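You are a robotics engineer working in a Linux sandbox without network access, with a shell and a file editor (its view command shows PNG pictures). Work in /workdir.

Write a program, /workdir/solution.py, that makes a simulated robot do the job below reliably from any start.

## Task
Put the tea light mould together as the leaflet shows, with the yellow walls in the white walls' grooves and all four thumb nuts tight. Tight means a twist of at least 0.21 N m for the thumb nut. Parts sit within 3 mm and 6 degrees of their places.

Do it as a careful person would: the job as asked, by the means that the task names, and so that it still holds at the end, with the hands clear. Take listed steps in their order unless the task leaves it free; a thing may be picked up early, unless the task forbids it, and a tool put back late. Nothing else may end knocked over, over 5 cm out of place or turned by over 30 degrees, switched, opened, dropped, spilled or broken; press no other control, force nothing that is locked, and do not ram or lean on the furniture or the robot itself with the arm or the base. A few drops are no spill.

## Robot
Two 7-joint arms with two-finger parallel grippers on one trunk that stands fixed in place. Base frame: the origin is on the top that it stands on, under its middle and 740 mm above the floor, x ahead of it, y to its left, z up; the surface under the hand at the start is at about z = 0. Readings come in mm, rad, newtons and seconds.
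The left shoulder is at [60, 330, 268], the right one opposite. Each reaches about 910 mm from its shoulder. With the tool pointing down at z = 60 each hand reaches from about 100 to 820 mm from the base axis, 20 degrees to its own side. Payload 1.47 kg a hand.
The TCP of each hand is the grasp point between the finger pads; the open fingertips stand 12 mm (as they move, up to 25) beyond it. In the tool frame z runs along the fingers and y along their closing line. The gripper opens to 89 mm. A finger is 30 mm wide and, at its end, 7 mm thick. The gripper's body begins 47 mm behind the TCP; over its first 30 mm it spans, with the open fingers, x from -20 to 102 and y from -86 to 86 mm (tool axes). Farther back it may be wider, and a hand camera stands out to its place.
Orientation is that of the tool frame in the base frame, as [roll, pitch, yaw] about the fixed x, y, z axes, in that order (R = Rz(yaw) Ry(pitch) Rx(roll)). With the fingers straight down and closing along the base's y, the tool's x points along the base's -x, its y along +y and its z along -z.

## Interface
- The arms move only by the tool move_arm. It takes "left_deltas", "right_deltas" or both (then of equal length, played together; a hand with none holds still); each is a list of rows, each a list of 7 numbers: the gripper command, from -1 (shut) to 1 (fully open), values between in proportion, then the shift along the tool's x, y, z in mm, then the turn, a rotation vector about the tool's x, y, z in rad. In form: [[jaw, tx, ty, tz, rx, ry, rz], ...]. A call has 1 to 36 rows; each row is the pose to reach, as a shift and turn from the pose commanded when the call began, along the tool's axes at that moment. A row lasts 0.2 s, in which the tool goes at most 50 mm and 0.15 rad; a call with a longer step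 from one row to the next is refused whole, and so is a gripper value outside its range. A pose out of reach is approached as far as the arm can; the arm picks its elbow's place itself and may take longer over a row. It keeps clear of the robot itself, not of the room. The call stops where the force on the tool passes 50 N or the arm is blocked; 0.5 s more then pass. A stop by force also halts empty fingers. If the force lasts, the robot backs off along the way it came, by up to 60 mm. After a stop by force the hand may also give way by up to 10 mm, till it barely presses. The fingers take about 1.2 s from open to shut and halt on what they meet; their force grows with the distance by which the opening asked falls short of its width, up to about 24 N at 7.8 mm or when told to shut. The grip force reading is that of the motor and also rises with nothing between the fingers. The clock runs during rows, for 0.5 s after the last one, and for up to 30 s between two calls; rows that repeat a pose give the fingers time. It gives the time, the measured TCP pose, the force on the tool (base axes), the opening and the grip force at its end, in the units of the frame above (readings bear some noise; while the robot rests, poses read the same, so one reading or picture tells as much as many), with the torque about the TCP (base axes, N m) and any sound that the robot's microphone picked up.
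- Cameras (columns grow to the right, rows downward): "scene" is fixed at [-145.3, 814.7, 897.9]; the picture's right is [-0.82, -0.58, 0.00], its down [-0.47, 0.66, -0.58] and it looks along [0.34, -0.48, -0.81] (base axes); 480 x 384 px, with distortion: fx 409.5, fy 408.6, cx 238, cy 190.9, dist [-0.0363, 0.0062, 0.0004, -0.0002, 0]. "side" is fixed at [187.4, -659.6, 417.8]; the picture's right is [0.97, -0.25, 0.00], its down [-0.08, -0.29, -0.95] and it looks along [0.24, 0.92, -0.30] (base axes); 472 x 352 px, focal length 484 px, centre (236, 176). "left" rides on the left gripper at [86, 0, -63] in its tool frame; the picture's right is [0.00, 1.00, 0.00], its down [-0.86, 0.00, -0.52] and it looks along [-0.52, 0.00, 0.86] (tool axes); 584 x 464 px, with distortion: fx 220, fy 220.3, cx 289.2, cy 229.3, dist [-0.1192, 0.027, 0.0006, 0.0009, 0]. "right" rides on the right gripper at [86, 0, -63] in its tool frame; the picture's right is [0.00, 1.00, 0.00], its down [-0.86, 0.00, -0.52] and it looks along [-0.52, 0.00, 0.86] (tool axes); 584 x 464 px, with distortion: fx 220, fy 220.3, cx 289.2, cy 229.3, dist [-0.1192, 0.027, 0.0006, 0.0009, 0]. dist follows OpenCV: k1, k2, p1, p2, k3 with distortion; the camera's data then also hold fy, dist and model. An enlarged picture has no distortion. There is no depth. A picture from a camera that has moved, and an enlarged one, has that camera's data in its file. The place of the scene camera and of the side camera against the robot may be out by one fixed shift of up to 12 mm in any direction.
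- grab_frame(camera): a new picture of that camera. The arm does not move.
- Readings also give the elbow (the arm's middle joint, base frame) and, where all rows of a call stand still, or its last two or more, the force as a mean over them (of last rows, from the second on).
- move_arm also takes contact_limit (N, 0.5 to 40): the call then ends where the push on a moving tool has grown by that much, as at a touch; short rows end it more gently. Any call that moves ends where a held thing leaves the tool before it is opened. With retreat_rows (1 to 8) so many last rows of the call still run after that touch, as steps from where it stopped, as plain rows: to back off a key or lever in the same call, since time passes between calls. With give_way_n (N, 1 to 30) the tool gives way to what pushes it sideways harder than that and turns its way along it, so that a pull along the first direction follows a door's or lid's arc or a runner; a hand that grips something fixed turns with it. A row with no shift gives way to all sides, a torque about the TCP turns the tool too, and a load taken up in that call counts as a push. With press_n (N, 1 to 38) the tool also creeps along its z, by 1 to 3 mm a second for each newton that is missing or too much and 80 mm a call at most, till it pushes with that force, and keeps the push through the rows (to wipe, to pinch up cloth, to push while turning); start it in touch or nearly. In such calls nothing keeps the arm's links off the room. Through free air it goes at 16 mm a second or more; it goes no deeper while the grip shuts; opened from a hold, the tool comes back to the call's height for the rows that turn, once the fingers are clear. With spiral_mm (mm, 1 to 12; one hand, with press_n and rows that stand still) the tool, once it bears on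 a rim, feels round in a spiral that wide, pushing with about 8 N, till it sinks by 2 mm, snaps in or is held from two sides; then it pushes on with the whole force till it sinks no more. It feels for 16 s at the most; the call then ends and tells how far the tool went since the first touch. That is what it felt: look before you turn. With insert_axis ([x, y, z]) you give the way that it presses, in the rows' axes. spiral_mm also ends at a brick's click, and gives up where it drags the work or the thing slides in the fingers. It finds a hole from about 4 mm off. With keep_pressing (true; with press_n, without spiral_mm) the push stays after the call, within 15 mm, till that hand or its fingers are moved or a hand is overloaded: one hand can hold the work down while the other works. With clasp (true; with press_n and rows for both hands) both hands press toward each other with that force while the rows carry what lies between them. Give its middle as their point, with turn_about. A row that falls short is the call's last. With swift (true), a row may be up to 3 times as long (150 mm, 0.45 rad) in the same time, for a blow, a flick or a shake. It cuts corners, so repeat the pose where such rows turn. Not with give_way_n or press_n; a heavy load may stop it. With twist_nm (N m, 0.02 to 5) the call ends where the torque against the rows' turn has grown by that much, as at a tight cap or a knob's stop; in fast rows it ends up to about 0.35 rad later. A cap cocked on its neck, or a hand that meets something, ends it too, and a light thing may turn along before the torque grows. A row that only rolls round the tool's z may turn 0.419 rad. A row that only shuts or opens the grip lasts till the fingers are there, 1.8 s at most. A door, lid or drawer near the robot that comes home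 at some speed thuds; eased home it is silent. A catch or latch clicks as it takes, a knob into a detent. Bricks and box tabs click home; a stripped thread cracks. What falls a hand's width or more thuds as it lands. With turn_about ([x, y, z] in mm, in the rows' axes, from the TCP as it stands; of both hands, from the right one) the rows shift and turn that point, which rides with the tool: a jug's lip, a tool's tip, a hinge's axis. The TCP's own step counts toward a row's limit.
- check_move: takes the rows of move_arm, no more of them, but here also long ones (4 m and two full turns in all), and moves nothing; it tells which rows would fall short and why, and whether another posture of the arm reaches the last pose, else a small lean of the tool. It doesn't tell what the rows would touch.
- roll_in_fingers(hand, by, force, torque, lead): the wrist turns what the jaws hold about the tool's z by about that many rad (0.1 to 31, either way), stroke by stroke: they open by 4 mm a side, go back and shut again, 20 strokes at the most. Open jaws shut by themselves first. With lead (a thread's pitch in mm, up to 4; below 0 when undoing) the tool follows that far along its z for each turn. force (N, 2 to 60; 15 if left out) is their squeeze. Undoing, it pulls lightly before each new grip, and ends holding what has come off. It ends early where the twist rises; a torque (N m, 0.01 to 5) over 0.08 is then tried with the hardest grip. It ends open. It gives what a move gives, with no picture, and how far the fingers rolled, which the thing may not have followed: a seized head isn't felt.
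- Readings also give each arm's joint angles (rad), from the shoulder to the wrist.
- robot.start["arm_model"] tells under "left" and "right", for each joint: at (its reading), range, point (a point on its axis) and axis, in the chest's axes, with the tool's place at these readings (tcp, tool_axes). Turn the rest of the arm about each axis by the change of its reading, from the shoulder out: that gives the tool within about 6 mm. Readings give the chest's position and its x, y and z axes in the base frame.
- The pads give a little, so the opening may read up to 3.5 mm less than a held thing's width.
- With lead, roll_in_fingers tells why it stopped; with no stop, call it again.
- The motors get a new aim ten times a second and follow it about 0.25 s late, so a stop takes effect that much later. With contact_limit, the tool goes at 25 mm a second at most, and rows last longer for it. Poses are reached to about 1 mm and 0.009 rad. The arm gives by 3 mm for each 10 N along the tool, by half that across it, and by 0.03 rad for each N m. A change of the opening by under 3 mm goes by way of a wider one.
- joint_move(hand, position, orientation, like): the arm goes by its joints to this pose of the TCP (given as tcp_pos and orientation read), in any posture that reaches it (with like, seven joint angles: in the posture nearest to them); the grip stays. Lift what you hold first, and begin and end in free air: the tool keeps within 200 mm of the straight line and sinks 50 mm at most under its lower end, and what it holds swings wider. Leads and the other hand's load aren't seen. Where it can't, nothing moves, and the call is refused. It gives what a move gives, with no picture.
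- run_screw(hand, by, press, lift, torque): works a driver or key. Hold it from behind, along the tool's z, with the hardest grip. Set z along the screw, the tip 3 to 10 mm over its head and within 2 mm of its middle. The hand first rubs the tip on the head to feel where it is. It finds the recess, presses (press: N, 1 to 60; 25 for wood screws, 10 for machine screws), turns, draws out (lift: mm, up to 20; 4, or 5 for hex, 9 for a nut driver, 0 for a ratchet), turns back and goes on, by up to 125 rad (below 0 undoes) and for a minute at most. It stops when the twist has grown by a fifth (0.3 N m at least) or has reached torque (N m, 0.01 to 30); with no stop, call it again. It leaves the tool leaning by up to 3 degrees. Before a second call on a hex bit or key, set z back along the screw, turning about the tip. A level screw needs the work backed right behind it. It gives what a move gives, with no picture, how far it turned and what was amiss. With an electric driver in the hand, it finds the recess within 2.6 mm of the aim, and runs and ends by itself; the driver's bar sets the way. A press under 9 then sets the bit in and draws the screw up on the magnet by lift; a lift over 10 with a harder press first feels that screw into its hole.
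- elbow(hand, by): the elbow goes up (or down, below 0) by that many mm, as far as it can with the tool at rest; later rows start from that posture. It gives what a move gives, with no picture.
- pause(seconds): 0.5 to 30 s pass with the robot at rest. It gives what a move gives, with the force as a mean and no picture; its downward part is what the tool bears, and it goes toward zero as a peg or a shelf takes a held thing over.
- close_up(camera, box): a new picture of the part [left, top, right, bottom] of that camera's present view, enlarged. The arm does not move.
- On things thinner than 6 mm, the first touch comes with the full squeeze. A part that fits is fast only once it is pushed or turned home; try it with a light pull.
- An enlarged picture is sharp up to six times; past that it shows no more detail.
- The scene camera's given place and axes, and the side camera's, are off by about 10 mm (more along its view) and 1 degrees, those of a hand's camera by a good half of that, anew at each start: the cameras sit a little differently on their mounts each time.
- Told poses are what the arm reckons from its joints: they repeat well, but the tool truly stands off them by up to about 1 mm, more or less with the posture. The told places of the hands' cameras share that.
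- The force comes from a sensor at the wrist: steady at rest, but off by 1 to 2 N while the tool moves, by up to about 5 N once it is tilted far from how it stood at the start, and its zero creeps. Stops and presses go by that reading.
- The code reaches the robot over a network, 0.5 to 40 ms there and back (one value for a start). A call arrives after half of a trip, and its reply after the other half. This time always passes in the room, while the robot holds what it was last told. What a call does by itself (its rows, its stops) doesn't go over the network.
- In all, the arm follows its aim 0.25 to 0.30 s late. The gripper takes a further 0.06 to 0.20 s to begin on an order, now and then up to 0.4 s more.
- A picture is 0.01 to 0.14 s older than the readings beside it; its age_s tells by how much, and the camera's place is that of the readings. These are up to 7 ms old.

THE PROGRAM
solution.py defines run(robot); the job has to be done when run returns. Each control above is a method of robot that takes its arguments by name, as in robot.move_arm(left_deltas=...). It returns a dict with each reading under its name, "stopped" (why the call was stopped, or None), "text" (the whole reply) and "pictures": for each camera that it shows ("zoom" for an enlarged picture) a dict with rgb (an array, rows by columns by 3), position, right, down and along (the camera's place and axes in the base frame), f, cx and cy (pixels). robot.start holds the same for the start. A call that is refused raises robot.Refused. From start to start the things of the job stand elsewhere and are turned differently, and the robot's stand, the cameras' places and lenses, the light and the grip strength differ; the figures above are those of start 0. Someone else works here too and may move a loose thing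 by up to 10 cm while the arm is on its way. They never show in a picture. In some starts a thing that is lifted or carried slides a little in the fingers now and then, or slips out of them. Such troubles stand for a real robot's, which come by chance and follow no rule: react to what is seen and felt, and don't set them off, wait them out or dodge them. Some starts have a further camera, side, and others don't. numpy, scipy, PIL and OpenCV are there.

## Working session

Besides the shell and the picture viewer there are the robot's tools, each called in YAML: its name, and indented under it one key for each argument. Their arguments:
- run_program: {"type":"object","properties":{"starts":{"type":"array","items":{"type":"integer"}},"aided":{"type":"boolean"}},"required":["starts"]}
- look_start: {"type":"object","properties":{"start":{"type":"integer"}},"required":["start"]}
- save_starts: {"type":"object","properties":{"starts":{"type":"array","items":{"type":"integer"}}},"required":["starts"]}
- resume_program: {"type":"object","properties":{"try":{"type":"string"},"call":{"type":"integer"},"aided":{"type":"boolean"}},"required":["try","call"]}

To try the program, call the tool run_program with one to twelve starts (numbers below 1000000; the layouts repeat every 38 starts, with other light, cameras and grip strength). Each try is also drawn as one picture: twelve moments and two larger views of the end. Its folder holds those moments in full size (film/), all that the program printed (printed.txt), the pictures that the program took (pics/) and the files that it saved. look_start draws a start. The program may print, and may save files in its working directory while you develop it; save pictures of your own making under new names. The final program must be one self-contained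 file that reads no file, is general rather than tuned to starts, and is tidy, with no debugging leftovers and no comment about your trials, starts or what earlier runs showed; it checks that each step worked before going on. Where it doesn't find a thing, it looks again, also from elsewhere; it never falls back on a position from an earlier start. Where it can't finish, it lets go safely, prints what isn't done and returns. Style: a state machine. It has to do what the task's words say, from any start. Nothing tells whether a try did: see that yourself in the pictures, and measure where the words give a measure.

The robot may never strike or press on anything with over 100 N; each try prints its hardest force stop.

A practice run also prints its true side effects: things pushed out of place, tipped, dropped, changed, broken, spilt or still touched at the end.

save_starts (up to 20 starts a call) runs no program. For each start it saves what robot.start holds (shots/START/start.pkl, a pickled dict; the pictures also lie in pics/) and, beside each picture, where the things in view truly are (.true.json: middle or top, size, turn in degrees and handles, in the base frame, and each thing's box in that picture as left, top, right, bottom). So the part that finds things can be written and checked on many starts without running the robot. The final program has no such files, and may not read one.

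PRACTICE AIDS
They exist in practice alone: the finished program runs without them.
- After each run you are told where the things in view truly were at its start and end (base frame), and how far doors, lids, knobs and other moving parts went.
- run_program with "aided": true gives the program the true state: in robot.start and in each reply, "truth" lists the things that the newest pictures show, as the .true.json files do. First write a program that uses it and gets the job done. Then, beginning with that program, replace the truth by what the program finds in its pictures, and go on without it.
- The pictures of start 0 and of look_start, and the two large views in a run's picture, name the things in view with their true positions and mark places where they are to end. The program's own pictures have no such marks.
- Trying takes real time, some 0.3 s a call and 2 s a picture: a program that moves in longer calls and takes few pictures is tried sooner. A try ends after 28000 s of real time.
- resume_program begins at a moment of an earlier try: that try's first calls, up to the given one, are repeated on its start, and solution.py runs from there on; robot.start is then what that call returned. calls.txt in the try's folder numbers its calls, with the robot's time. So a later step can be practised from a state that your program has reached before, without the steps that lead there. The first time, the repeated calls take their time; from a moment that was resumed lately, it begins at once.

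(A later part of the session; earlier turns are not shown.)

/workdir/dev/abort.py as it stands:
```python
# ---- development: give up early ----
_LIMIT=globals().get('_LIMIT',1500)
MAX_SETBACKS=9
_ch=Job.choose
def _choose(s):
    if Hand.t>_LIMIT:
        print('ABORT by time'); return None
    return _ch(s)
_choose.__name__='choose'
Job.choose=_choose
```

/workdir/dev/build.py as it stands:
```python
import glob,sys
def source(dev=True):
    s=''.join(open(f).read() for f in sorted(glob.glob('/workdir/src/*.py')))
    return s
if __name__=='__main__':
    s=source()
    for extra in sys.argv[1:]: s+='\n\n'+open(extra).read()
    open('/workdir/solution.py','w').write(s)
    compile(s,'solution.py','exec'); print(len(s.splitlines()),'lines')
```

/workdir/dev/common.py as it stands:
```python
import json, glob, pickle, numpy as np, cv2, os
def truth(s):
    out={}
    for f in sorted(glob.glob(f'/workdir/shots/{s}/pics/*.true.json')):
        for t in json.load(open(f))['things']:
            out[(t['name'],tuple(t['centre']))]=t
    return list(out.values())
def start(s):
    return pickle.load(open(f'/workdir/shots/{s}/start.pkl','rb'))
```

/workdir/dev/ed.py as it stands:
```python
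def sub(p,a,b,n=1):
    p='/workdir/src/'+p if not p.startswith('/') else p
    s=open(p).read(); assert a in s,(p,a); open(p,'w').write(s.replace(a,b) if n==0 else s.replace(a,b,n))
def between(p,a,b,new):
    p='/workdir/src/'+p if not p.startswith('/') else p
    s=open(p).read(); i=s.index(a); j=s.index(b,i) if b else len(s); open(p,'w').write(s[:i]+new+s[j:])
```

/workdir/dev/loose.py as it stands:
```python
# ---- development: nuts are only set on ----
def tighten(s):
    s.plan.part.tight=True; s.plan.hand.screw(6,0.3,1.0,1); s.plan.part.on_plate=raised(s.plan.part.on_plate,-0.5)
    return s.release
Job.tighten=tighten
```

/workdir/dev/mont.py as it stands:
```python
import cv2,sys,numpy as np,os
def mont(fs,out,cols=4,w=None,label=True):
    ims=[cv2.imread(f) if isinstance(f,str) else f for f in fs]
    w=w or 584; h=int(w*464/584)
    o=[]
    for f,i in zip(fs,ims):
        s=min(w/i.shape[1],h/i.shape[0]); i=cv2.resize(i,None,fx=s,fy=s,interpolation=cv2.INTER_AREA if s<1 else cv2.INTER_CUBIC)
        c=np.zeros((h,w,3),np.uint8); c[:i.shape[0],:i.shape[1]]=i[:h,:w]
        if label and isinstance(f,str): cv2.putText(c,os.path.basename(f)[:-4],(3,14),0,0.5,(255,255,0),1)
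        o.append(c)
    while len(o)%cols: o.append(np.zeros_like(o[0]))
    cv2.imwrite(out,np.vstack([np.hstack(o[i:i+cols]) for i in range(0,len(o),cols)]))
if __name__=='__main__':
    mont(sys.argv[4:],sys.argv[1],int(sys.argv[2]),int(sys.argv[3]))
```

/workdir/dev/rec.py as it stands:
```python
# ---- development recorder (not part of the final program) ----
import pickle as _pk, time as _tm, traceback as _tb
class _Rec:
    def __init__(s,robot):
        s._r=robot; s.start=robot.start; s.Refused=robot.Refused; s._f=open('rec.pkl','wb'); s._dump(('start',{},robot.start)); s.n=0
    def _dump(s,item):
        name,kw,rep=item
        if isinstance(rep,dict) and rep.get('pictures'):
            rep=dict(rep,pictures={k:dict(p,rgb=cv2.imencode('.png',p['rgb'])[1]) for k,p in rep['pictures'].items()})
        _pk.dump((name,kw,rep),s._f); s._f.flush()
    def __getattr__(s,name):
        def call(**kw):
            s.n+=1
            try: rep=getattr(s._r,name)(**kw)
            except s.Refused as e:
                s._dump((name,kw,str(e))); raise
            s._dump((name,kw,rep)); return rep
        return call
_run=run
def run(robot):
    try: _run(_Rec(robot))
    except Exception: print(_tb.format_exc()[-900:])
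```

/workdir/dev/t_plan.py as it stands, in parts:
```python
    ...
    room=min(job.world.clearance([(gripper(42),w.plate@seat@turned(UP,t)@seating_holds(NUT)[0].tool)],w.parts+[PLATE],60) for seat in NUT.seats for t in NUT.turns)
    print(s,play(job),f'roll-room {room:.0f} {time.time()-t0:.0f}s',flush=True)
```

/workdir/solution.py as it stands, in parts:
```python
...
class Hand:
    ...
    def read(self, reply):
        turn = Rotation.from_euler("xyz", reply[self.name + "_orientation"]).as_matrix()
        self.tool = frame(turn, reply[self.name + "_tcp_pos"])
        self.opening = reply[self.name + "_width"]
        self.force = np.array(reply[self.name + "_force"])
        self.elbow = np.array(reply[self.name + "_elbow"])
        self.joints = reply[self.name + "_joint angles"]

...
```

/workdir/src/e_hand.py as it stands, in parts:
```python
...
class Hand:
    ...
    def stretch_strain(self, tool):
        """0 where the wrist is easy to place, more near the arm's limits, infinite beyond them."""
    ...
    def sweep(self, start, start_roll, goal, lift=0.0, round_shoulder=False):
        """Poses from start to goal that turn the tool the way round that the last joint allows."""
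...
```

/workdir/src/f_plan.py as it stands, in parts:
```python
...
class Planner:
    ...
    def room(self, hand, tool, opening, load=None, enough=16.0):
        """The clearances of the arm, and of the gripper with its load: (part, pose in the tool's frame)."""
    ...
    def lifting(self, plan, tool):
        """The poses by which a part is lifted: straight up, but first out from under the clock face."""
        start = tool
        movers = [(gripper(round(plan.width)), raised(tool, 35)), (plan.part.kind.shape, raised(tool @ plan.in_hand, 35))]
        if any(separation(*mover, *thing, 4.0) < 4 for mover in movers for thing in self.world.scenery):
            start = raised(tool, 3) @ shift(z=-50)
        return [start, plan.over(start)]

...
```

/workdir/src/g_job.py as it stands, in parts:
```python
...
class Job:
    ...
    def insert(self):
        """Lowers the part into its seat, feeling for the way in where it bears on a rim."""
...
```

```bash
cd /workdir && cat > tmp/e5.py <<'E'
import sys; sys.path.insert(0,'/workdir/dev')
from ed import *
between('f_plan.py','        needed = np.minimum(*(self.room','    def lifting(','''        at_ends = np.minimum(*(self.room(hand, pose, opening, load) for pose in (start, goal))) - (6.0, 1.0)
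        limit = max(hand.stretch_strain(start), hand.stretch_strain(goal)) + 3
        untried = list(itertools.product((0.0, 70.0, 170.0, 260.0), (False, True)))
        for needed in (at_ends, np.minimum(at_ends, 7.0)):
            for style in list(untried):
                poses = hand.sweep(start, start_roll, goal, *style)
                halfway = [between(a, b, 0.5) for a, b in zip(poses, poses[1:])]
                if all(hand.stretch_strain(pose) <= limit and all(self.room(hand, pose, opening, load) >= needed)
                       for pose in poses + halfway):
                    untried.remove(style)
                    yield poses

''')
E
python3 tmp/e5.py; (python3 dev/t_plan.py $(seq 0 2 37) > tmp/k1a.txt 2>&1 & python3 dev/t_plan.py $(seq 1 2 37) > tmp/k1b.txt 2>&1; wait; sort -n tmp/k1a.txt tmp/k1b.txt | cut -c1-210)
```

```text
Still running in the background as job /tmp/bash_jobs.1000/419168c9f68d (pid 7594).
```

```bash
cd /workdir && ls tmp/*.png | head -40; ls runs | head -20
```

```text
tmp/a.png
tmp/a1.png
tmp/b.png
tmp/maps0.png
tmp/maps1.png
003_start0
004_start0
005_start1
005_start4
006_start15
007_start20
008_start20
009_start0
009_start20
009_start3
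010_start20
010_start21
010_start3
011_start21
011_start28
012_start21
013_start21
014_start1
014_start15
014_start22
```

```bash
cd /workdir && ls runs/001_start0/pics runs/002_start0/pics 2>/dev/null | head -60; ls -d runs/00[0-4]*; ls runs/003_start0/pics | grep png | head -30
```

```text
runs/003_start0
runs/004_start0
000_left.png
000_right.png
000_scene.png
000_side.png
003_left.png
004_zoom.png
005_zoom.png
006_zoom.png
007_zoom.png
008_zoom.png
009_zoom.png
010_zoom.png
011_zoom.png
```

```bash
cd /workdir && python3 - <<'E'
import sys,glob,cv2; sys.path.insert(0,'dev')
from mont import mont
mont([cv2.imread(f) for f in sorted(glob.glob('runs/003_start0/pics/*zoom.png'))],'tmp/a.png',4,480)
E
```

```text
(no output)
```

View /workdir/tmp/a.png

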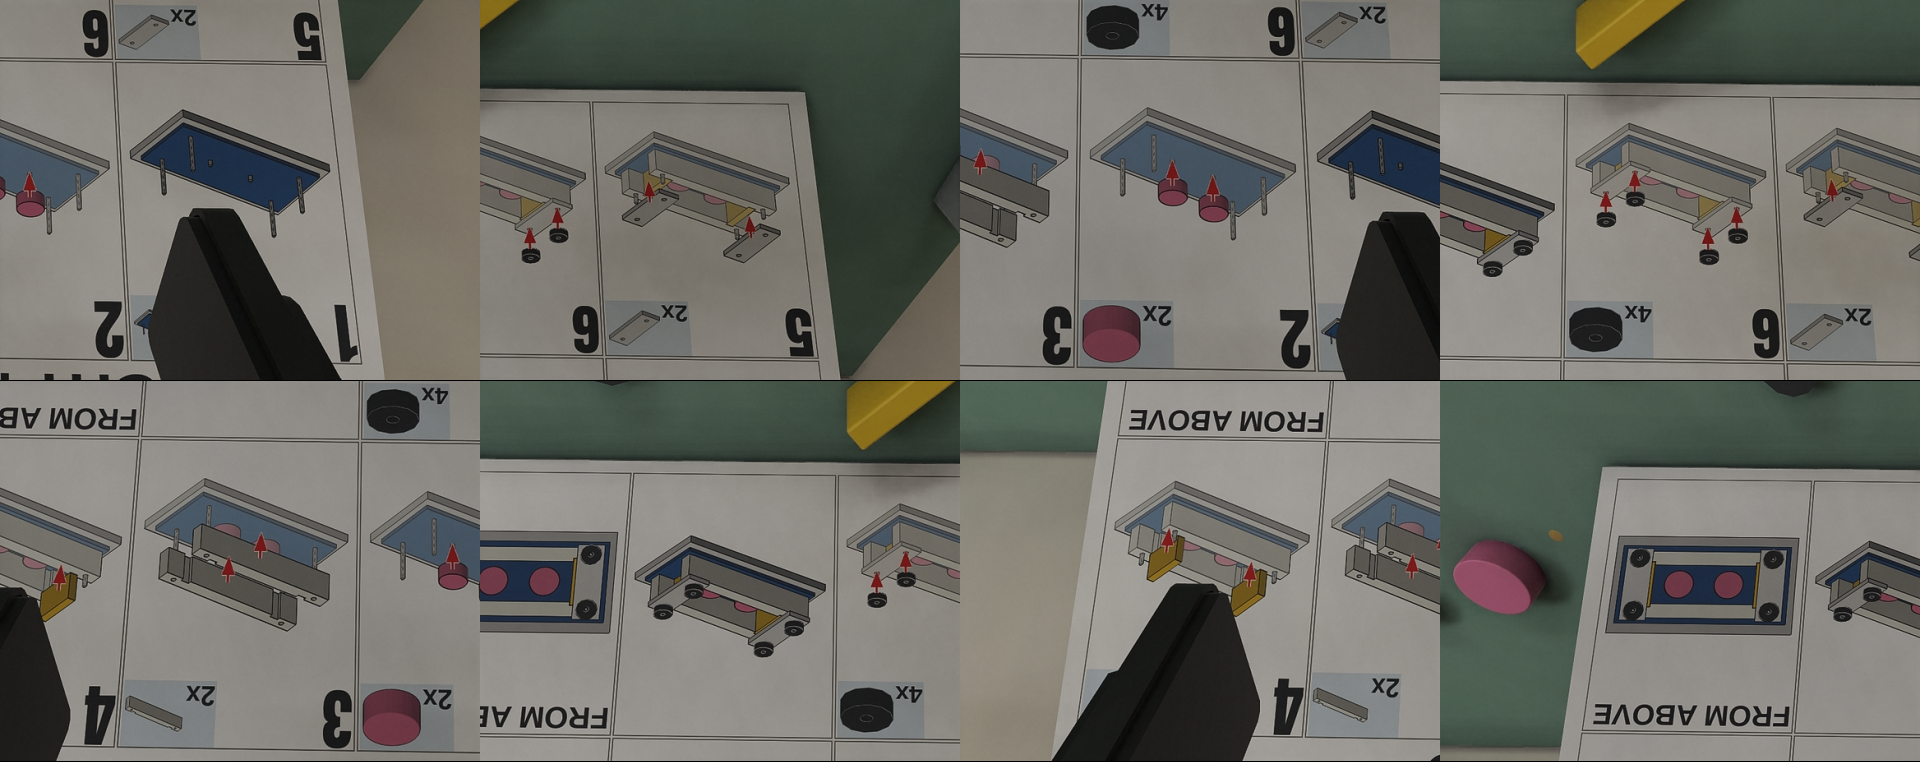

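```bash
cat /tmp/bash_jobs.1000/419168c9f68d/stdout | sed 's/roll-room/rr/'
```

```text
0 l1 l6/-0.50 l4 l4/-0.25 l3 l3 l3 l4 l1 l1 l1 l5 rr 34 28s
1 l1 l1 l4 l4/-0.25 l3 l3 l4 r10/-0.50 l1 r1 r1 [nut r7/-0.26>-0.26 w27 at340,-220] l1 rr 59 37s
2 r4 r2 l3 l4 l3 l10/-0.25 l4 r5/-0.25 r1 l1 l1 r2 rr 17 46s
3 l1 l2 l3 l4 l3 l12/0.50 l4 l4 l1 l1 l1 l2 rr 30 20s
4 l1 l11/-0.50 l3 l3 l3 l3 l4 l4 l1 l1 l1 l5 rr 34 29s
5 l1 l5/-0.25 l3 l4 l3 l10/-0.50 l4 l4 l1 l1 l1 [nut l9/-0.26>-0.26 w27 at180,-80] l2 rr 16 30s
6 l1 l6/-0.50 l3 l7/-0.25 l3 l6 l4 l14/-0.25 l1 l1 l1 l8 rr -30 29s
7 l1 l1 l3 l3 l3 l8/-0.50 l3 l7 l1 l1 r4 l5 rr 60 29s
8 l1 l8/-0.50 l4/-0.25 l6 l3 l6 l3 l4 l1 l1 l2 l8 rr 42 32s
9 l1 l1 l3 l4/-0.25 l3 [short l3/-0.26>-0.26 w65 at300,260] l3 l6 r17/-0.50 l1 r1 r1 r2 rr 43 40s
10 l1 l1 l3 l4/-0.25 l3 l10/-0.50 l3 l7 l1 l1 l3 r5 rr 54 32s
11 l1 l1 l4/-0.25 l6 l3 l4 l3 l7 l1 l1 l1 [nut l3/-0.39>-0.39 w27 at180,-20] l1 rr 60 25s
12 l3 l4/-0.25 l3 l6/0.50 l3 l7/-0.25 l5/-0.25 l8/-0.50 l1 l1 l1 l17 rr -31 22s
13 l1 l1 l3 l11/0.75 l3 l6 l4 l6 l1 l1 l1 l6 rr 57 30s
14 l1 r4 l3 l4/-0.25 l3 l7/-0.25 r4 r6/-0.25 l1 l1 l1 r2 rr 53 36s
15 l4/-0.25 l5/-0.25 l3 l4 l3 l3 l4 r7 r1 l5 l6 [nut r17/1.18>1.18 w27 at440,-180] r1 rr 60 71s
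16 l1 l6/-0.50 l3 l3 l7/-0.25 l8/-0.50 l4 r8/-0.25 r1 r1 l2 [nut r9/-0.13>-0.13 w27 at300,260] l1 rr 55 44s
17 l1 l1 l3 l6/-0.25 l3 l7 l3 l4 l1 l1 l4 [nut l5/-0.39>-0.39 w27 at300,-260] l3 rr 16 31s
18 l1 l1 l3 l3 l3 l8/-0.50 l4 r12/-0.50 l1 l1 l1 r2 rr 60 35s
19 l1 r4 l3 l5/-0.25 l3 l10/-0.50 r3 l4 r1 r1 r2 r4 rr 60 37s
20 l4 r4 l3 l3 r3 l8/-0.50 l5 r5/-0.25 r1 l2 l12 [nut r8/-0.26>-0.26 w27 at380,-220] r1 rr 47 41s
21 l1 r4 l3 l4/-0.25 r3 l4 l3 l4 r1 l1 l1 r3 rr 60 33s
22 l1 r7 l3 l3 l3 l3 r3 r4 l1 r2 l13 [nut r16/-0.52>-0.52 w27 at300,260] l1 rr 43 31s
23 r4 r12/-0.50 l3 l3 r4 l10/-0.25 l3 r4 l1 r1 r1 [nut r4/-0.26>-0.26 w27 at200,140] r1 rr 35 32s
24 l1 l1 l3 l15/-0.50 l3 l3 l3 l4 l1 l1 l1 l3 rr 25 27s
25 l1 l1 l4 l4/-0.25 l3 l3 l4 r7 r1 r1 r2 l13 rr 54 28s
26 l1 l1 l3 l7/0.25 l4 l7/-0.25 l3 r7 r1 r1 r2 l8 rr 56 28s
27 l1 l4/-0.25 l3 l5/-0.25 l3 l8/-0.50 l4 l7/-0.50 l1 l1 l6 l11 rr -31 33s
28 l1 l2 l3 l4/-0.25 l3 l3 l3 l8 l1 l1 r4 r2 rr 56 28s
29 l1 l1 l3 l4 l3 l13/0.50 l3 l4 l1 l1 l1 l4 rr 48 22s
30 l1 l1 l3 l4/-0.25 l3 l3 l3 l4 l1 l4 r4 [nut r6/-0.26>-0.26 w27 at420,-180] l1 rr 27 31s
31 l1 l2 l3 l3 l3 l15/-0.50 l6 r7 l1 l1 r1 [nut r15/-0.26>-0.26 w27 at320,-180] l1 rr 53 39s
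32 r4 r8/-0.25 l3 l7/0.50 l3 l3 l3 r8/0.50 l1 l1 r1 [nut r15/1.18>1.18 w27 at420,-200] r1 rr 23 80s
33 l1 l3 l3 l3 l6 l10/-0.50 l3 l4 l1 r4 r1 [nut r14/-0.39>-0.39 w27 at300,260] l1 rr 60 30s
34 l1 l2 l3 l9/0.50 l3 l8/-0.50 l3 l4 l1 l1 l1 l4 rr 42 30s
35 l4 r4 l3 r3 r3 l3 r3 r4 l1 l1 l1 r1 rr 43 47s
36 l1 r14/-0.50 l3 r4 l3 l5 r3 r3 l1 r1 r2 r2 rr 43 37s
37 l1 r4 l3 l4 l3 l3 r3 r4 l1 r2 r2 [nut r10/-0.39>-0.39 w27 at380,-60] l1 rr 19 29s
```

```bash
cd /workdir && python3 dev/build.py dev/rec.py dev/loose.py dev/trace.py dev/abort.py && python3 -m pyflakes solution.py 2>/dev/null | head; python3 -c "import ast;ast.parse(open('/workdir/solution.py').read())"
```

```text
2474 lines
```

run_program:
  starts: [47,60,70,73,88,82,65,91,96,98,61,71]

```text
start 47: the program ran to its end; ended at 797 s after 503 calls; force stops 0; side effects: none; picture: runs/020_start47/film.png
truly, at the start (base frame, mm): mould plate middle [290.0, 80.0, 39.0], turned 1.0 degrees; mould core middle [201.0, -60.0, 10.0], turned -61.0 degrees; long mould wall middle [276.0, 192.0, 20.0], turned 178.0 degrees; short mould wall middle [521.0, 291.0, 20.0], turned -56.0 degrees; clamp bar middle [147.0, -168.0, 16.0], turned -99.0 degrees; mould core middle [298.0, -155.0, 10.0], turned -68.0 degrees; long mould wall middle [273.0, 265.0, 20.0], turned -14.0 degrees; short mould wall middle [427.0, 349.0, 20.0], turned 63.0 degrees; clamp bar middle [136.0, -241.0, 16.0], turned -99.0 degrees; thumb nut middle [309.0, -265.0, 8.0], turned 92.0 degrees; thumb nut middle [414.0, -243.0, 8.0], turned -165.0 degrees; thumb nut middle [377.0, -137.0, 8.0], turned 6.0 degrees; thumb nut middle [393.0, -306.0, 8.0], turned 25.0 degrees; mould leaflet middle [555.0, 34.0, 133.0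], turned -90.0 degrees; clamp bar rest middle [141.0, -205.0, 6.0], turned -99.0 degrees; resin clock face middle [286.0, -500.0, 46.0], turned -65.0 degrees
truly, at the end (base frame, mm): mould plate middle [289.0, 79.0, 39.0], turned 1.0 degrees; mould core middle [255.0, 79.0, 30.0], turned -60.0 degrees; long mould wall middle [289.0, 118.0, 40.0], turned -179.0 degrees; short mould wall middle [366.0, 80.0, 40.0], turned -179.0 degrees; clamp bar middle [198.0, 79.0, 64.0], turned -179.0 degrees; mould core middle [322.0, 80.0, 30.0], turned 153.0 degrees; long mould wall middle [290.0, 41.0, 40.0], turned 1.0 degrees; short mould wall middle [213.0, 78.0, 40.0], turned 0.0 degrees; clamp bar middle [381.0, 81.0, 64.0], turned -179.0 degrees; thumb nut middle [197.0, 40.0, 80.0], turned 160.0 degrees; thumb nut middle [380.0, 119.0, 81.0], turned -86.0 degrees; thumb nut middle [381.0, 43.0, 81.0], turned 40.0 degrees; thumb nut middle [196.0, 116.0, 80.0], turned 115.0 degrees; resin clock face middle [286.0, -500.0, 46.0], turned -65.0 degrees; clock face block middle [286.0, -500.0, 20.0], turned -90.0 degrees
Setback in carry: the arm was stopped in row 8 (left hand): the held thing left the tool; the commanded pose is now the measured one
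Setback in grasp: the arm was stopped in row 7 (left hand): the held thing left the tool; the commanded pose is now the measured one
Setback in carry: the arm was stopped in row 8 (left hand): the held thing left the tool; the commanded pose is now the measured one
The mould is put together and all four nuts are tight.

start 60: the program ran to its end; ended at 962 s after 888 calls; force stops 0; side effects: none; picture: runs/020_start60/film.png
truly, at the start (base frame, mm): mould plate middle [247.0, 6.0, 39.0], turned -85.0 degrees; mould core middle [64.0, -117.0, 10.0], turned -86.0 degrees; long mould wall middle [294.0, 254.0, 20.0], turned -171.0 degrees; short mould wall middle [338.0, 185.0, 20.0], turned 85.0 degrees; clamp bar middle [302.0, -247.0, 16.0], turned -81.0 degrees; mould core middle [399.0, 61.0, 10.0], turned 22.0 degrees; long mould wall middle [486.0, 337.0, 20.0], turned 15.0 degrees; short mould wall middle [440.0, 183.0, 20.0], turned 24.0 degrees; clamp bar middle [313.0, -320.0, 16.0], turned -81.0 degrees; thumb nut middle [155.0, -213.0, 8.0], turned -132.0 degrees; thumb nut middle [327.0, -170.0, 8.0], turned -175.0 degrees; thumb nut middle [146.0, -379.0, 8.0], turned 60.0 degrees; thumb nut middle [535.0, -275.0, 8.0], turned 6.0 degrees; mould leaflet middle [576.0, 5.0, 133.0], turned -91.0 degrees; clamp bar rest middle [307.0, -284.0, 6.0], turned -81.0 degrees; resin clock face middle [286.0, -500.0, 46.0], turned -65.0 degrees
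truly, at the end (base frame, mm): mould plate middle [247.0, 6.0, 39.0], turned -85.0 degrees; mould core middle [249.0, -28.0, 30.0], turned -167.0 degrees; long mould wall middle [284.0, 9.0, 40.0], turned 95.0 degrees; short mould wall middle [241.0, 82.0, 40.0], turned 95.0 degrees; clamp bar middle [238.0, 98.0, 64.0], turned -85.0 degrees; mould core middle [244.0, 40.0, 30.0], turned -3.0 degrees; long mould wall middle [208.0, 3.0, 40.0], turned -85.0 degrees; short mould wall middle [253.0, -70.0, 40.0], turned 95.0 degrees; clamp bar middle [255.0, -85.0, 64.0], turned 95.0 degrees; thumb nut middle [201.0, 95.0, 81.0], turned 165.0 degrees; thumb nut middle [292.0, -82.0, 80.0], turned -153.0 degrees; thumb nut middle [146.0, -379.0, 8.0], turned 60.0 degrees; thumb nut middle [216.0, -89.0, 81.0], turned 120.0 degrees; resin clock face middle [286.0, -500.0, 46.0], turned -65.0 degrees
Setback in grasp: the mould core is no longer between the fingers
Setback in carry: the arm was stopped in row 11 (left hand): the held thing left the tool; the commanded pose is now the measured one
Setback in insert: the clamp bar stopped 17.2 mm over its seat
Setback in reach: the hand did not get to the thumb nut
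Not done: 1 x thumb nut not in place

start 70: the program ran to its end; ended at 1025 s after 814 calls; force stops 0; side effects: none; picture: runs/020_start70/film.png
truly, at the start (base frame, mm): mould plate middle [253.0, 19.0, 39.0], turned 171.0 degrees; mould core middle [231.0, -367.0, 10.0], turned -59.0 degrees; long mould wall middle [436.0, 87.0, 20.0], turned -87.0 degrees; short mould wall middle [304.0, 386.0, 20.0], turned -61.0 degrees; clamp bar middle [216.0, -141.0, 16.0], turned -126.0 degrees; mould core middle [469.0, -213.0, 10.0], turned 45.0 degrees; long mould wall middle [206.0, 251.0, 20.0], turned 87.0 degrees; short mould wall middle [516.0, 368.0, 20.0], turned 148.0 degrees; clamp bar middle [173.0, -202.0, 16.0], turned -126.0 degrees; thumb nut middle [342.0, -274.0, 8.0], turned 71.0 degrees; thumb nut middle [431.0, -152.0, 8.0], turned -174.0 degrees; thumb nut middle [427.0, -89.0, 8.0], turned -36.0 degrees; thumb nut middle [318.0, -351.0, 8.0], turned 99.0 degrees; clamp bar rest middle [194.0, -172.0, 6.0], turned -126.0 degrees; resin clock face middle [336.0, -450.0, 46.0], turned -65.0 degrees; mould leaflet middle [595.0, 101.0, 133.0], turned -93.0 degrees
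truly, at the end (base frame, mm): mould plate middle [253.0, 19.0, 39.0], turned 171.0 degrees; mould core middle [231.0, -367.0, 10.0], turned -59.0 degrees; long mould wall middle [436.0, 87.0, 20.0], turned -87.0 degrees; short mould wall middle [304.0, 386.0, 20.0], turned -61.0 degrees; clamp bar middle [216.0, -141.0, 16.0], turned -126.0 degrees; mould core middle [287.0, 13.0, 30.0], turned 108.0 degrees; long mould wall middle [206.0, 251.0, 20.0], turned 87.0 degrees; short mould wall middle [516.0, 368.0, 20.0], turned 148.0 degrees; clamp bar middle [173.0, -202.0, 16.0], turned -126.0 degrees; thumb nut middle [342.0, -274.0, 8.0], turned 71.0 degrees; thumb nut middle [431.0, -152.0, 8.0], turned -174.0 degrees; thumb nut middle [427.0, -89.0, 8.0], turned -36.0 degrees; thumb nut middle [318.0, -351.0, 8.0], turned 99.0 degrees; resin clock face middle [336.0, -450.0, 46.0], turned -65.0 degrees
Setback in grasp: the mould core is no longer between the fingers
Setback in approach: the mould core is not where it was
Setback in approach: the mould core is not where it was
Not done: 1 x mould core not in place; 2 x long wall not in place; 2 x short wall not in place; 2 x clamp bar not in place; 4 x thumb nut not in place

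start 73: the program ran to its end; ended at 694 s after 439 calls; force stops 0; side effects: none; picture: runs/020_start73/film.png
truly, at the start (base frame, mm): mould plate middle [246.0, 15.0, 39.0], turned 92.0 degrees; mould core middle [183.0, -200.0, 10.0], turned -158.0 degrees; long mould wall middle [298.0, 181.0, 20.0], turned -178.0 degrees; short mould wall middle [333.0, 317.0, 20.0], turned -143.0 degrees; clamp bar middle [308.0, -221.0, 16.0], turned -105.0 degrees; mould core middle [116.0, -94.0, 10.0], turned -126.0 degrees; long mould wall middle [305.0, 237.0, 20.0], turned -174.0 degrees; short mould wall middle [430.0, 30.0, 20.0], turned -54.0 degrees; clamp bar middle [289.0, -293.0, 16.0], turned -105.0 degrees; thumb nut middle [104.0, 97.0, 8.0], turned -125.0 degrees; thumb nut middle [419.0, -153.0, 8.0], turned -97.0 degrees; thumb nut middle [356.0, 75.0, 8.0], turned 51.0 degrees; thumb nut middle [398.0, -262.0, 8.0], turned -48.0 degrees; mould leaflet middle [577.0, 26.0, 133.0], turned -89.0 degrees; clamp bar rest middle [299.0, -257.0, 6.0], turned -105.0 degrees
truly, at the end (base frame, mm): mould plate middle [246.0, 15.0, 39.0], turned 92.0 degrees; mould core middle [246.0, 49.0, 30.0], turned -141.0 degrees; long mould wall middle [284.0, 16.0, 40.0], turned 91.0 degrees; short mould wall middle [244.0, 91.0, 40.0], turned -88.0 degrees; clamp bar middle [249.0, -76.0, 64.0], turned -88.0 degrees; mould core middle [247.0, -19.0, 30.0], turned -133.0 degrees; long mould wall middle [208.0, 14.0, 40.0], turned -89.0 degrees; short mould wall middle [247.0, -61.0, 40.0], turned -88.0 degrees; clamp bar middle [244.0, 107.0, 64.0], turned -89.0 degrees; thumb nut middle [205.0, 106.0, 80.0], turned -94.0 degrees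; thumb nut middle [287.0, -76.0, 81.0], turned -49.0 degrees; thumb nut middle [281.0, 108.0, 80.0], turned 52.0 degrees; thumb nut middle [211.0, -78.0, 81.0], turned 10.0 degrees; resin clock face middle [286.0, -500.0, 46.0], turned -65.0 degrees; clock face block middle [286.0, -500.0, 20.0], turned -90.0 degrees
Setback in grasp: the arm was stopped in row 7 (left hand): the held thing left the tool; the commanded pose is now the measured one
Setback in grasp: the arm was stopped in row 7 (right hand): the held thing left the tool; the commanded pose is now the measured one
The mould is put together and all four nuts are tight.

start 88: the program ran to its end; ended at 745 s after 603 calls; force stops 0; side effects: none; picture: runs/020_start88/film.png
truly, at the start (base frame, mm): mould plate middle [236.0, 426.0, 39.0], turned -86.0 degrees; mould core middle [372.0, 453.0, 10.0], turned 75.0 degrees; long mould wall middle [315.0, 592.0, 20.0], turned -176.0 degrees; short mould wall middle [42.0, 497.0, 20.0], turned -164.0 degrees; clamp bar middle [141.0, 221.0, 16.0], turned -113.0 degrees; mould core middle [297.0, 199.0, 10.0], turned -105.0 degrees; long mould wall middle [136.0, 682.0, 20.0], turned 16.0 degrees; short mould wall middle [333.0, 721.0, 20.0], turned 132.0 degrees; clamp bar middle [112.0, 153.0, 16.0], turned -113.0 degrees; thumb nut middle [397.0, -31.0, 8.0], turned -110.0 degrees; thumb nut middle [353.0, 385.0, 8.0], turned 43.0 degrees; thumb nut middle [321.0, 262.0, 8.0], turned -113.0 degrees; thumb nut middle [409.0, 302.0, 8.0], turned 166.0 degrees; resin clock face middle [286.0, -100.0, 46.0], turned -65.0 degrees; clock face block middle [286.0, -100.0, 20.0], turned -90.0 degrees; clamp bar rest middle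 [126.0, 187.0, 6.0], turned -113.0 degrees
truly, at the end (base frame, mm): mould plate middle [235.0, 426.0, 39.0], turned -86.0 degrees; mould core middle [233.0, 460.0, 30.0], turned 79.0 degrees; long mould wall middle [274.0, 428.0, 40.0], turned 94.0 degrees; short mould wall middle [242.0, 349.0, 40.0], turned 94.0 degrees; clamp bar middle [230.0, 518.0, 64.0], turned -86.0 degrees; mould core middle [238.0, 392.0, 30.0], turned -72.0 degrees; long mould wall middle [197.0, 423.0, 40.0], turned -86.0 degrees; short mould wall middle [230.0, 502.0, 40.0], turned 94.0 degrees; clamp bar middle [242.0, 334.0, 64.0], turned -86.0 degrees; thumb nut middle [204.0, 331.0, 81.0], turned -122.0 degrees; thumb nut middle [267.0, 520.0, 80.0], turned 87.0 degrees; thumb nut middle [280.0, 337.0, 80.0], turned -82.0 degrees; thumb nut middle [191.0, 515.0, 80.0], turned -47.0 degrees; clock movement middle [220.0, -655.0, 27.0], turned -90.0 degrees; stud holder middle [296.0, -533.0, 6.0], turned -90.0 degrees; clock hand holder middle [371.0, -655.0, 10.0], turned -90.0 degrees
Setback in carry: the arm was stopped in row 9 (left hand): the held thing left the tool; the commanded pose is now the measured one
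Setback in insert: the thumb nut stopped 33.3 mm over its seat
Setback in reconsider: no place for the thumb nut
Setback in reconsider: no place for the thumb nut
Setback in insert: the thumb nut stopped 34.1 mm over its seat
Setback in reconsider: no place for the thumb nut
Setback in reconsider: no place for the thumb nut
Setback in insert: the thumb nut stopped 34.7 mm over its seat
Setback in reconsider: no place for the thumb nut
Not done: 1 x thumb nut not in place

start 82: the program ran to its end; ended at 731 s after 528 calls; force stops 0; side effects: none; picture: runs/020_start82/film.png
truly, at the start (base frame, mm): mould plate middle [224.0, 142.0, 39.0], turned -1.0 degrees; mould core middle [360.0, -40.0, 10.0], turned 10.0 degrees; long mould wall middle [337.0, 262.0, 20.0], turned -8.0 degrees; short mould wall middle [283.0, 497.0, 20.0], turned 99.0 degrees; clamp bar middle [233.0, -185.0, 16.0], turned -117.0 degrees; mould core middle [91.0, -6.0, 10.0], turned -106.0 degrees; long mould wall middle [182.0, 436.0, 20.0], turned 176.0 degrees; short mould wall middle [299.0, 366.0, 20.0], turned -129.0 degrees; clamp bar middle [199.0, -251.0, 16.0], turned -117.0 degrees; thumb nut middle [248.0, 36.0, 8.0], turned -67.0 degrees; thumb nut middle [337.0, -135.0, 8.0], turned -11.0 degrees; thumb nut middle [424.0, -3.0, 8.0], turned -162.0 degrees; thumb nut middle [191.0, -6.0, 8.0], turned 115.0 degrees; mould leaflet middle [569.0, 44.0, 133.0], turned -89.0 degrees; clamp bar rest middle [216.0, -218.0, 6.0], turned -117.0 degrees
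truly, at the end (base frame, mm): mould plate middle [223.0, 142.0, 39.0], turned -2.0 degrees; mould core middle [257.0, 141.0, 30.0], turned 23.0 degrees; long mould wall middle [222.0, 104.0, 40.0], turned -2.0 degrees; short mould wall middle [147.0, 144.0, 40.0], turned -2.0 degrees; clamp bar middle [315.0, 139.0, 64.0], turned 178.0 degrees; mould core middle [189.0, 143.0, 30.0], turned -123.0 degrees; long mould wall middle [224.0, 180.0, 40.0], turned 179.0 degrees; short mould wall middle [299.0, 140.0, 40.0], turned 178.0 degrees; clamp bar middle [131.0, 144.0, 64.0], turned 178.0 degrees; thumb nut middle [314.0, 101.0, 80.0], turned -40.0 degrees; thumb nut middle [132.0, 182.0, 81.0], turned 37.0 degrees; thumb nut middle [316.0, 177.0, 80.0], turned -119.0 degrees; thumb nut middle [130.0, 107.0, 80.0], turned 116.0 degrees; resin clock face middle [286.0, -400.0, 46.0], turned -65.0 degrees; stud holder middle [296.0, -833.0, 6.0], turned -90.0 degrees
Setback in grasp: the arm was stopped in row 6 (left hand): the held thing left the tool; the commanded pose is now the measured one
Setback in carry: there is no room for the arm
Setback in carry: there is no room for the arm
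Setback in carry: there is no room for the arm
Setback in grasp: the thumb nut is no longer between the fingers
The mould is put together and all four nuts are tight.

start 65: the program ran to its end; ended at 610 s after 406 calls; force stops 0; side effects: none; picture: runs/020_start65/film.png
truly, at the start (base frame, mm): mould plate middle [309.0, 285.0, 39.0], turned 175.0 degrees; mould core middle [154.0, 132.0, 10.0], turned -67.0 degrees; long mould wall middle [294.0, 399.0, 20.0], turned 179.0 degrees; short mould wall middle [372.0, 532.0, 20.0], turned 72.0 degrees; clamp bar middle [215.0, -1.0, 16.0], turned -111.0 degrees; mould core middle [348.0, 81.0, 10.0], turned -128.0 degrees; long mould wall middle [177.0, 463.0, 20.0], turned 3.0 degrees; short mould wall middle [60.0, 531.0, 20.0], turned 80.0 degrees; clamp bar middle [189.0, -70.0, 16.0], turned -111.0 degrees; thumb nut middle [188.0, -172.0, 8.0], turned -27.0 degrees; thumb nut middle [356.0, -44.0, 8.0], turned 75.0 degrees; thumb nut middle [319.0, 160.0, 8.0], turned 52.0 degrees; thumb nut middle [478.0, -98.0, 8.0], turned -160.0 degrees; mould leaflet middle [569.0, 216.0, 133.0], turned -93.0 degrees; clamp bar rest middle [202.0, -36.0, 6.0], turned -111.0 degrees
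truly, at the end (base frame, mm): mould plate middle [308.0, 284.0, 39.0], turned 175.0 degrees; mould core middle [275.0, 287.0, 30.0], turned -12.0 degrees; long mould wall middle [311.0, 322.0, 40.0], turned 175.0 degrees; short mould wall middle [384.0, 277.0, 40.0], turned -5.0 degrees; clamp bar middle [401.0, 275.0, 64.0], turned -5.0 degrees; mould core middle [342.0, 281.0, 30.0], turned -88.0 degrees; long mould wall middle [304.0, 246.0, 40.0], turned -5.0 degrees; short mould wall middle [232.0, 290.0, 40.0], turned 175.0 degrees; clamp bar middle [217.0, 292.0, 64.0], turned 175.0 degrees; thumb nut middle [220.0, 330.0, 81.0], turned -27.0 degrees; thumb nut middle [403.0, 313.0, 80.0], turned 154.0 degrees; thumb nut middle [396.0, 237.0, 81.0], turned 100.0 degrees; thumb nut middle [213.0, 254.0, 80.0], turned -94.0 degrees; stud holder middle [296.0, -733.0, 6.0], turned -90.0 degrees; clock movement middle [220.0, -855.0, 27.0], turned -90.0 degrees
Setback in align: the plate is not where it was
The mould is put together and all four nuts are tight.

start 91: the program ran to its end; ended at 685 s after 416 calls; force stops 0; side effects: none; picture: runs/020_start91/film.png
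truly, at the start (base frame, mm): mould plate middle [323.0, 39.0, 39.0], turned -93.0 degrees; mould core middle [125.0, 136.0, 10.0], turned 93.0 degrees; long mould wall middle [351.0, 239.0, 20.0], turned 180.0 degrees; short mould wall middle [529.0, 391.0, 20.0], turned 174.0 degrees; clamp bar middle [314.0, -208.0, 16.0], turned -60.0 degrees; mould core middle [117.0, -9.0, 10.0], turned -92.0 degrees; long mould wall middle [352.0, 360.0, 20.0], turned -128.0 degrees; short mould wall middle [451.0, 164.0, 20.0], turned 20.0 degrees; clamp bar middle [351.0, -272.0, 16.0], turned -60.0 degrees; thumb nut middle [369.0, -354.0, 8.0], turned -66.0 degrees; thumb nut middle [129.0, -138.0, 8.0], turned 173.0 degrees; thumb nut middle [446.0, -110.0, 8.0], turned -2.0 degrees; thumb nut middle [209.0, -244.0, 8.0], turned -14.0 degrees; mould leaflet middle [605.0, 105.0, 133.0], turned -84.0 degrees; clamp bar rest middle [332.0, -240.0, 6.0], turned -60.0 degrees
truly, at the end (base frame, mm): mould plate middle [320.0, 37.0, 39.0], turned -93.0 degrees; mould core middle [322.0, 71.0, 30.0], turned 121.0 degrees; long mould wall middle [358.0, 35.0, 40.0], turned 87.0 degrees; short mould wall middle [317.0, -40.0, 40.0], turned -93.0 degrees; clamp bar middle [325.0, 129.0, 64.0], turned -92.0 degrees; mould core middle [318.0, 3.0, 30.0], turned -124.0 degrees; long mould wall middle [282.0, 38.0, 40.0], turned -93.0 degrees; short mould wall middle [323.0, 113.0, 40.0], turned 88.0 degrees; clamp bar middle [317.0, -54.0, 64.0], turned 88.0 degrees; thumb nut middle [362.0, 127.0, 80.0], turned -177.0 degrees; thumb nut middle [278.0, -53.0, 81.0], turned -158.0 degrees; thumb nut middle [354.0, -57.0, 81.0], turned 35.0 degrees; thumb nut middle [286.0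, 130.0, 80.0], turned 9.0 degrees; resin clock face middle [336.0, -450.0, 46.0], turned -65.0 degrees
Setback in insert: the short wall stopped 15.6 mm over its seat
The mould is put together and all four nuts are tight.

start 96: the program ran to its end; ended at 826 s after 635 calls; force stops 0; side effects: none; picture: runs/020_start96/film.png
truly, at the start (base frame, mm): mould plate middle [265.0, -4.0, 39.0], turned -90.0 degrees; mould core middle [362.0, -287.0, 10.0], turned 24.0 degrees; long mould wall middle [304.0, 171.0, 20.0], turned -177.0 degrees; short mould wall middle [413.0, 87.0, 20.0], turned -180.0 degrees; clamp bar middle [256.0, -259.0, 16.0], turned -89.0 degrees; mould core middle [130.0, 31.0, 10.0], turned 172.0 degrees; long mould wall middle [288.0, 242.0, 20.0], turned 3.0 degrees; short mould wall middle [144.0, 208.0, 20.0], turned -171.0 degrees; clamp bar middle [258.0, -333.0, 16.0], turned -89.0 degrees; thumb nut middle [227.0, -183.0, 8.0], turned -163.0 degrees; thumb nut middle [411.0, -63.0, 8.0], turned -112.0 degrees; thumb nut middle [40.0, -191.0, 8.0], turned 178.0 degrees; thumb nut middle [143.0, -201.0, 8.0], turned -112.0 degrees; mould leaflet middle [580.0, 15.0, 133.0], turned -90.0 degrees; clamp bar rest middle [257.0, -296.0, 6.0], turned -89.0 degrees; resin clock face middle [286.0, -500.0, 46.0], turned -65.0 degrees
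truly, at the end (base frame, mm): mould plate middle [264.0, -4.0, 39.0], turned -90.0 degrees; mould core middle [265.0, -38.0, 30.0], turned 69.0 degrees; long mould wall middle [303.0, -4.0, 40.0], turned 90.0 degrees; short mould wall middle [264.0, -80.0, 40.0], turned 90.0 degrees; clamp bar middle [264.0, -96.0, 64.0], turned -90.0 degrees; mould core middle [264.0, 30.0, 30.0], turned 142.0 degrees; long mould wall middle [226.0, -4.0, 40.0], turned -90.0 degrees; short mould wall middle [264.0, 73.0, 40.0], turned -90.0 degrees; clamp bar middle [264.0, 89.0, 64.0], turned 90.0 degrees; thumb nut middle [227.0, -96.0, 80.0], turned 145.0 degrees; thumb nut middle [303.0, -96.0, 81.0], turned -111.0 degrees; thumb nut middle [302.0, 88.0, 81.0], turned 54.0 degrees; thumb nut middle [143.0, -201.0, 8.0], turned -112.0 degrees; resin clock face middle [286.0, -500.0, 46.0], turned -65.0 degrees; clock face block middle [286.0, -500.0, 20.0], turned -90.0 degrees
Setback in insert: the short wall stopped 15.4 mm over its seat
Not done: 1 x thumb nut not in place

start 98: the program ran to its end; ended at 804 s after 763 calls; force stops 0; side effects: none; picture: runs/020_start98/film.png
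truly, at the start (base frame, mm): mould plate middle [247.0, 6.0, 39.0], turned -85.0 degrees; mould core middle [64.0, -117.0, 10.0], turned -86.0 degrees; long mould wall middle [294.0, 254.0, 20.0], turned -171.0 degrees; short mould wall middle [338.0, 185.0, 20.0], turned 85.0 degrees; clamp bar middle [301.0, -247.0, 16.0], turned -81.0 degrees; mould core middle [399.0, 61.0, 10.0], turned 22.0 degrees; long mould wall middle [486.0, 336.0, 20.0], turned 15.0 degrees; short mould wall middle [441.0, 183.0, 20.0], turned 24.0 degrees; clamp bar middle [313.0, -320.0, 16.0], turned -81.0 degrees; thumb nut middle [155.0, -213.0, 8.0], turned -132.0 degrees; thumb nut middle [326.0, -171.0, 8.0], turned -175.0 degrees; thumb nut middle [146.0, -380.0, 8.0], turned 60.0 degrees; thumb nut middle [535.0, -275.0, 8.0], turned 6.0 degrees; mould leaflet middle [576.0, 5.0, 133.0], turned -91.0 degrees; clamp bar rest middle [307.0, -284.0, 6.0], turned -81.0 degrees
truly, at the end (base frame, mm): mould plate middle [246.0, 7.0, 39.0], turned -85.0 degrees; mould core middle [249.0, -28.0, 30.0], turned -82.0 degrees; long mould wall middle [285.0, 9.0, 40.0], turned 95.0 degrees; short mould wall middle [240.0, 82.0, 40.0], turned 95.0 degrees; clamp bar middle [238.0, 98.0, 64.0], turned -85.0 degrees; mould core middle [243.0, 41.0, 30.0], turned 10.0 degrees; long mould wall middle [208.0, 3.0, 40.0], turned -86.0 degrees; short mould wall middle [253.0, -70.0, 40.0], turned -85.0 degrees; clamp bar middle [254.0, -84.0, 64.0], turned 95.0 degrees; thumb nut middle [201.0, 95.0, 80.0], turned 13.0 degrees; thumb nut middle [291.0, -82.0, 81.0], turned -151.0 degrees; thumb nut middle [146.0, -380.0, 8.0], turned 60.0 degrees; thumb nut middle [215.0, -88.0, 80.0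], turned 133.0 degrees; resin clock face middle [286.0, -500.0, 46.0], turned -65.0 degrees
Setback in insert: the long wall stopped 8.1 mm over its seat
Setback in insert: the short wall stopped 24.6 mm over its seat
Not done: 1 x thumb nut not in place

start 61: the program ran to its end; ended at 659 s after 421 calls; force stops 0; side effects: none; picture: runs/020_start61/film.png
truly, at the start (base frame, mm): mould plate middle [359.0, -2.0, 39.0], turned -162.0 degrees; mould core middle [95.0, -223.0, 10.0], turned -105.0 degrees; long mould wall middle [374.0, 247.0, 20.0], turned 179.0 degrees; short mould wall middle [107.0, 189.0, 20.0], turned 177.0 degrees; clamp bar middle [298.0, -205.0, 16.0], turned -92.0 degrees; mould core middle [114.0, -100.0, 10.0], turned 36.0 degrees; long mould wall middle [390.0, 316.0, 20.0], turned 14.0 degrees; short mould wall middle [216.0, 180.0, 20.0], turned -73.0 degrees; clamp bar middle [296.0, -279.0, 16.0], turned -92.0 degrees; thumb nut middle [98.0, 47.0, 8.0], turned -106.0 degrees; thumb nut middle [315.0, -145.0, 8.0], turned -14.0 degrees; thumb nut middle [500.0, -225.0, 8.0], turned -180.0 degrees; thumb nut middle [404.0, -296.0, 8.0], turned 82.0 degrees; mould leaflet middle [614.0, 43.0, 133.0], turned -90.0 degrees; clamp bar rest middle [297.0, -242.0, 6.0], turned -92.0 degrees
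truly, at the end (base frame, mm): mould plate middle [359.0, -2.0, 39.0], turned -162.0 degrees; mould core middle [391.0, 9.0, 30.0], turned -72.0 degrees; long mould wall middle [347.0, 35.0, 40.0], turned -162.0 degrees; short mould wall middle [432.0, 22.0, 40.0], turned 17.0 degrees; clamp bar middle [272.0, -31.0, 64.0], turned -162.0 degrees; mould core middle [326.0, -12.0, 30.0], turned 9.0 degrees; long mould wall middle [371.0, -38.0, 40.0], turned 18.0 degrees; short mould wall middle [286.0, -25.0, 40.0], turned 17.0 degrees; clamp bar middle [447.0, 26.0, 64.0], turned 18.0 degrees; thumb nut middle [434.0, 63.0, 81.0], turned -139.0 degrees; thumb nut middle [283.0, -66.0, 81.0], turned 6.0 degrees; thumb nut middle [458.0, -10.0, 80.0], turned -153.0 degrees; thumb nut middle [259.0, 6.0, 81.0], turned 147.0 degrees; resin clock face middle [336.0, -450.0, 46.0], turned -65.0 degrees
Setback in insert: the short wall stopped 39.9 mm over its seat
The mould is put together and all four nuts are tight.

start 71: the program ran to its end; ended at 598 s after 392 calls; force stops 0; side effects: none; picture: runs/020_start71/film.png
truly, at the start (base frame, mm): mould plate middle [281.0, 15.0, 39.0], turned -90.0 degrees; mould core middle [152.0, -13.0, 10.0], turned -27.0 degrees; long mould wall middle [393.0, 144.0, 20.0], turned 90.0 degrees; short mould wall middle [134.0, 131.0, 20.0], turned 110.0 degrees; clamp bar middle [345.0, -188.0, 16.0], turned -121.0 degrees; mould core middle [173.0, -184.0, 10.0], turned 92.0 degrees; long mould wall middle [444.0, 260.0, 20.0], turned -82.0 degrees; short mould wall middle [175.0, 240.0, 20.0], turned -55.0 degrees; clamp bar middle [307.0, -252.0, 16.0], turned -121.0 degrees; thumb nut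 middle [401.0, -43.0, 8.0], turned 143.0 degrees; thumb nut middle [163.0, -305.0, 8.0], turned 117.0 degrees; thumb nut middle [314.0, -365.0, 8.0], turned 160.0 degrees; thumb nut middle [534.0, -247.0, 8.0], turned -145.0 degrees; clamp bar rest middle [326.0, -220.0, 6.0], turned -121.0 degrees; mould leaflet middle [580.0, 43.0, 133.0], turned -90.0 degrees
truly, at the end (base frame, mm): mould plate middle [281.0, 15.0, 39.0], turned -90.0 degrees; mould core middle [281.0, -19.0, 30.0], turned -27.0 degrees; long mould wall middle [320.0, 15.0, 40.0], turned 90.0 degrees; short mould wall middle [280.0, 92.0, 40.0], turned 90.0 degrees; clamp bar middle [280.0, -77.0, 64.0], turned -90.0 degrees; mould core middle [281.0, 49.0, 30.0], turned 108.0 degrees; long mould wall middle [243.0, 15.0, 40.0], turned -90.0 degrees; short mould wall middle [282.0, -61.0, 40.0], turned -90.0 degrees; clamp bar middle [281.0, 106.0, 64.0], turned -90.0 degrees; thumb nut middle [319.0, -77.0, 81.0], turned 158.0 degrees; thumb nut middle [243.0, 107.0, 81.0], turned 13.0 degrees; thumb nut middle [319.0, 107.0, 80.0], turned 155.0 degrees; thumb nut middle [243.0, -77.0, 81.0], turned -82.0 degrees; resin clock face middle [286.0, -500.0, 46.0], turned -65.0 degrees
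The mould is put together and all four nuts are tight.
```

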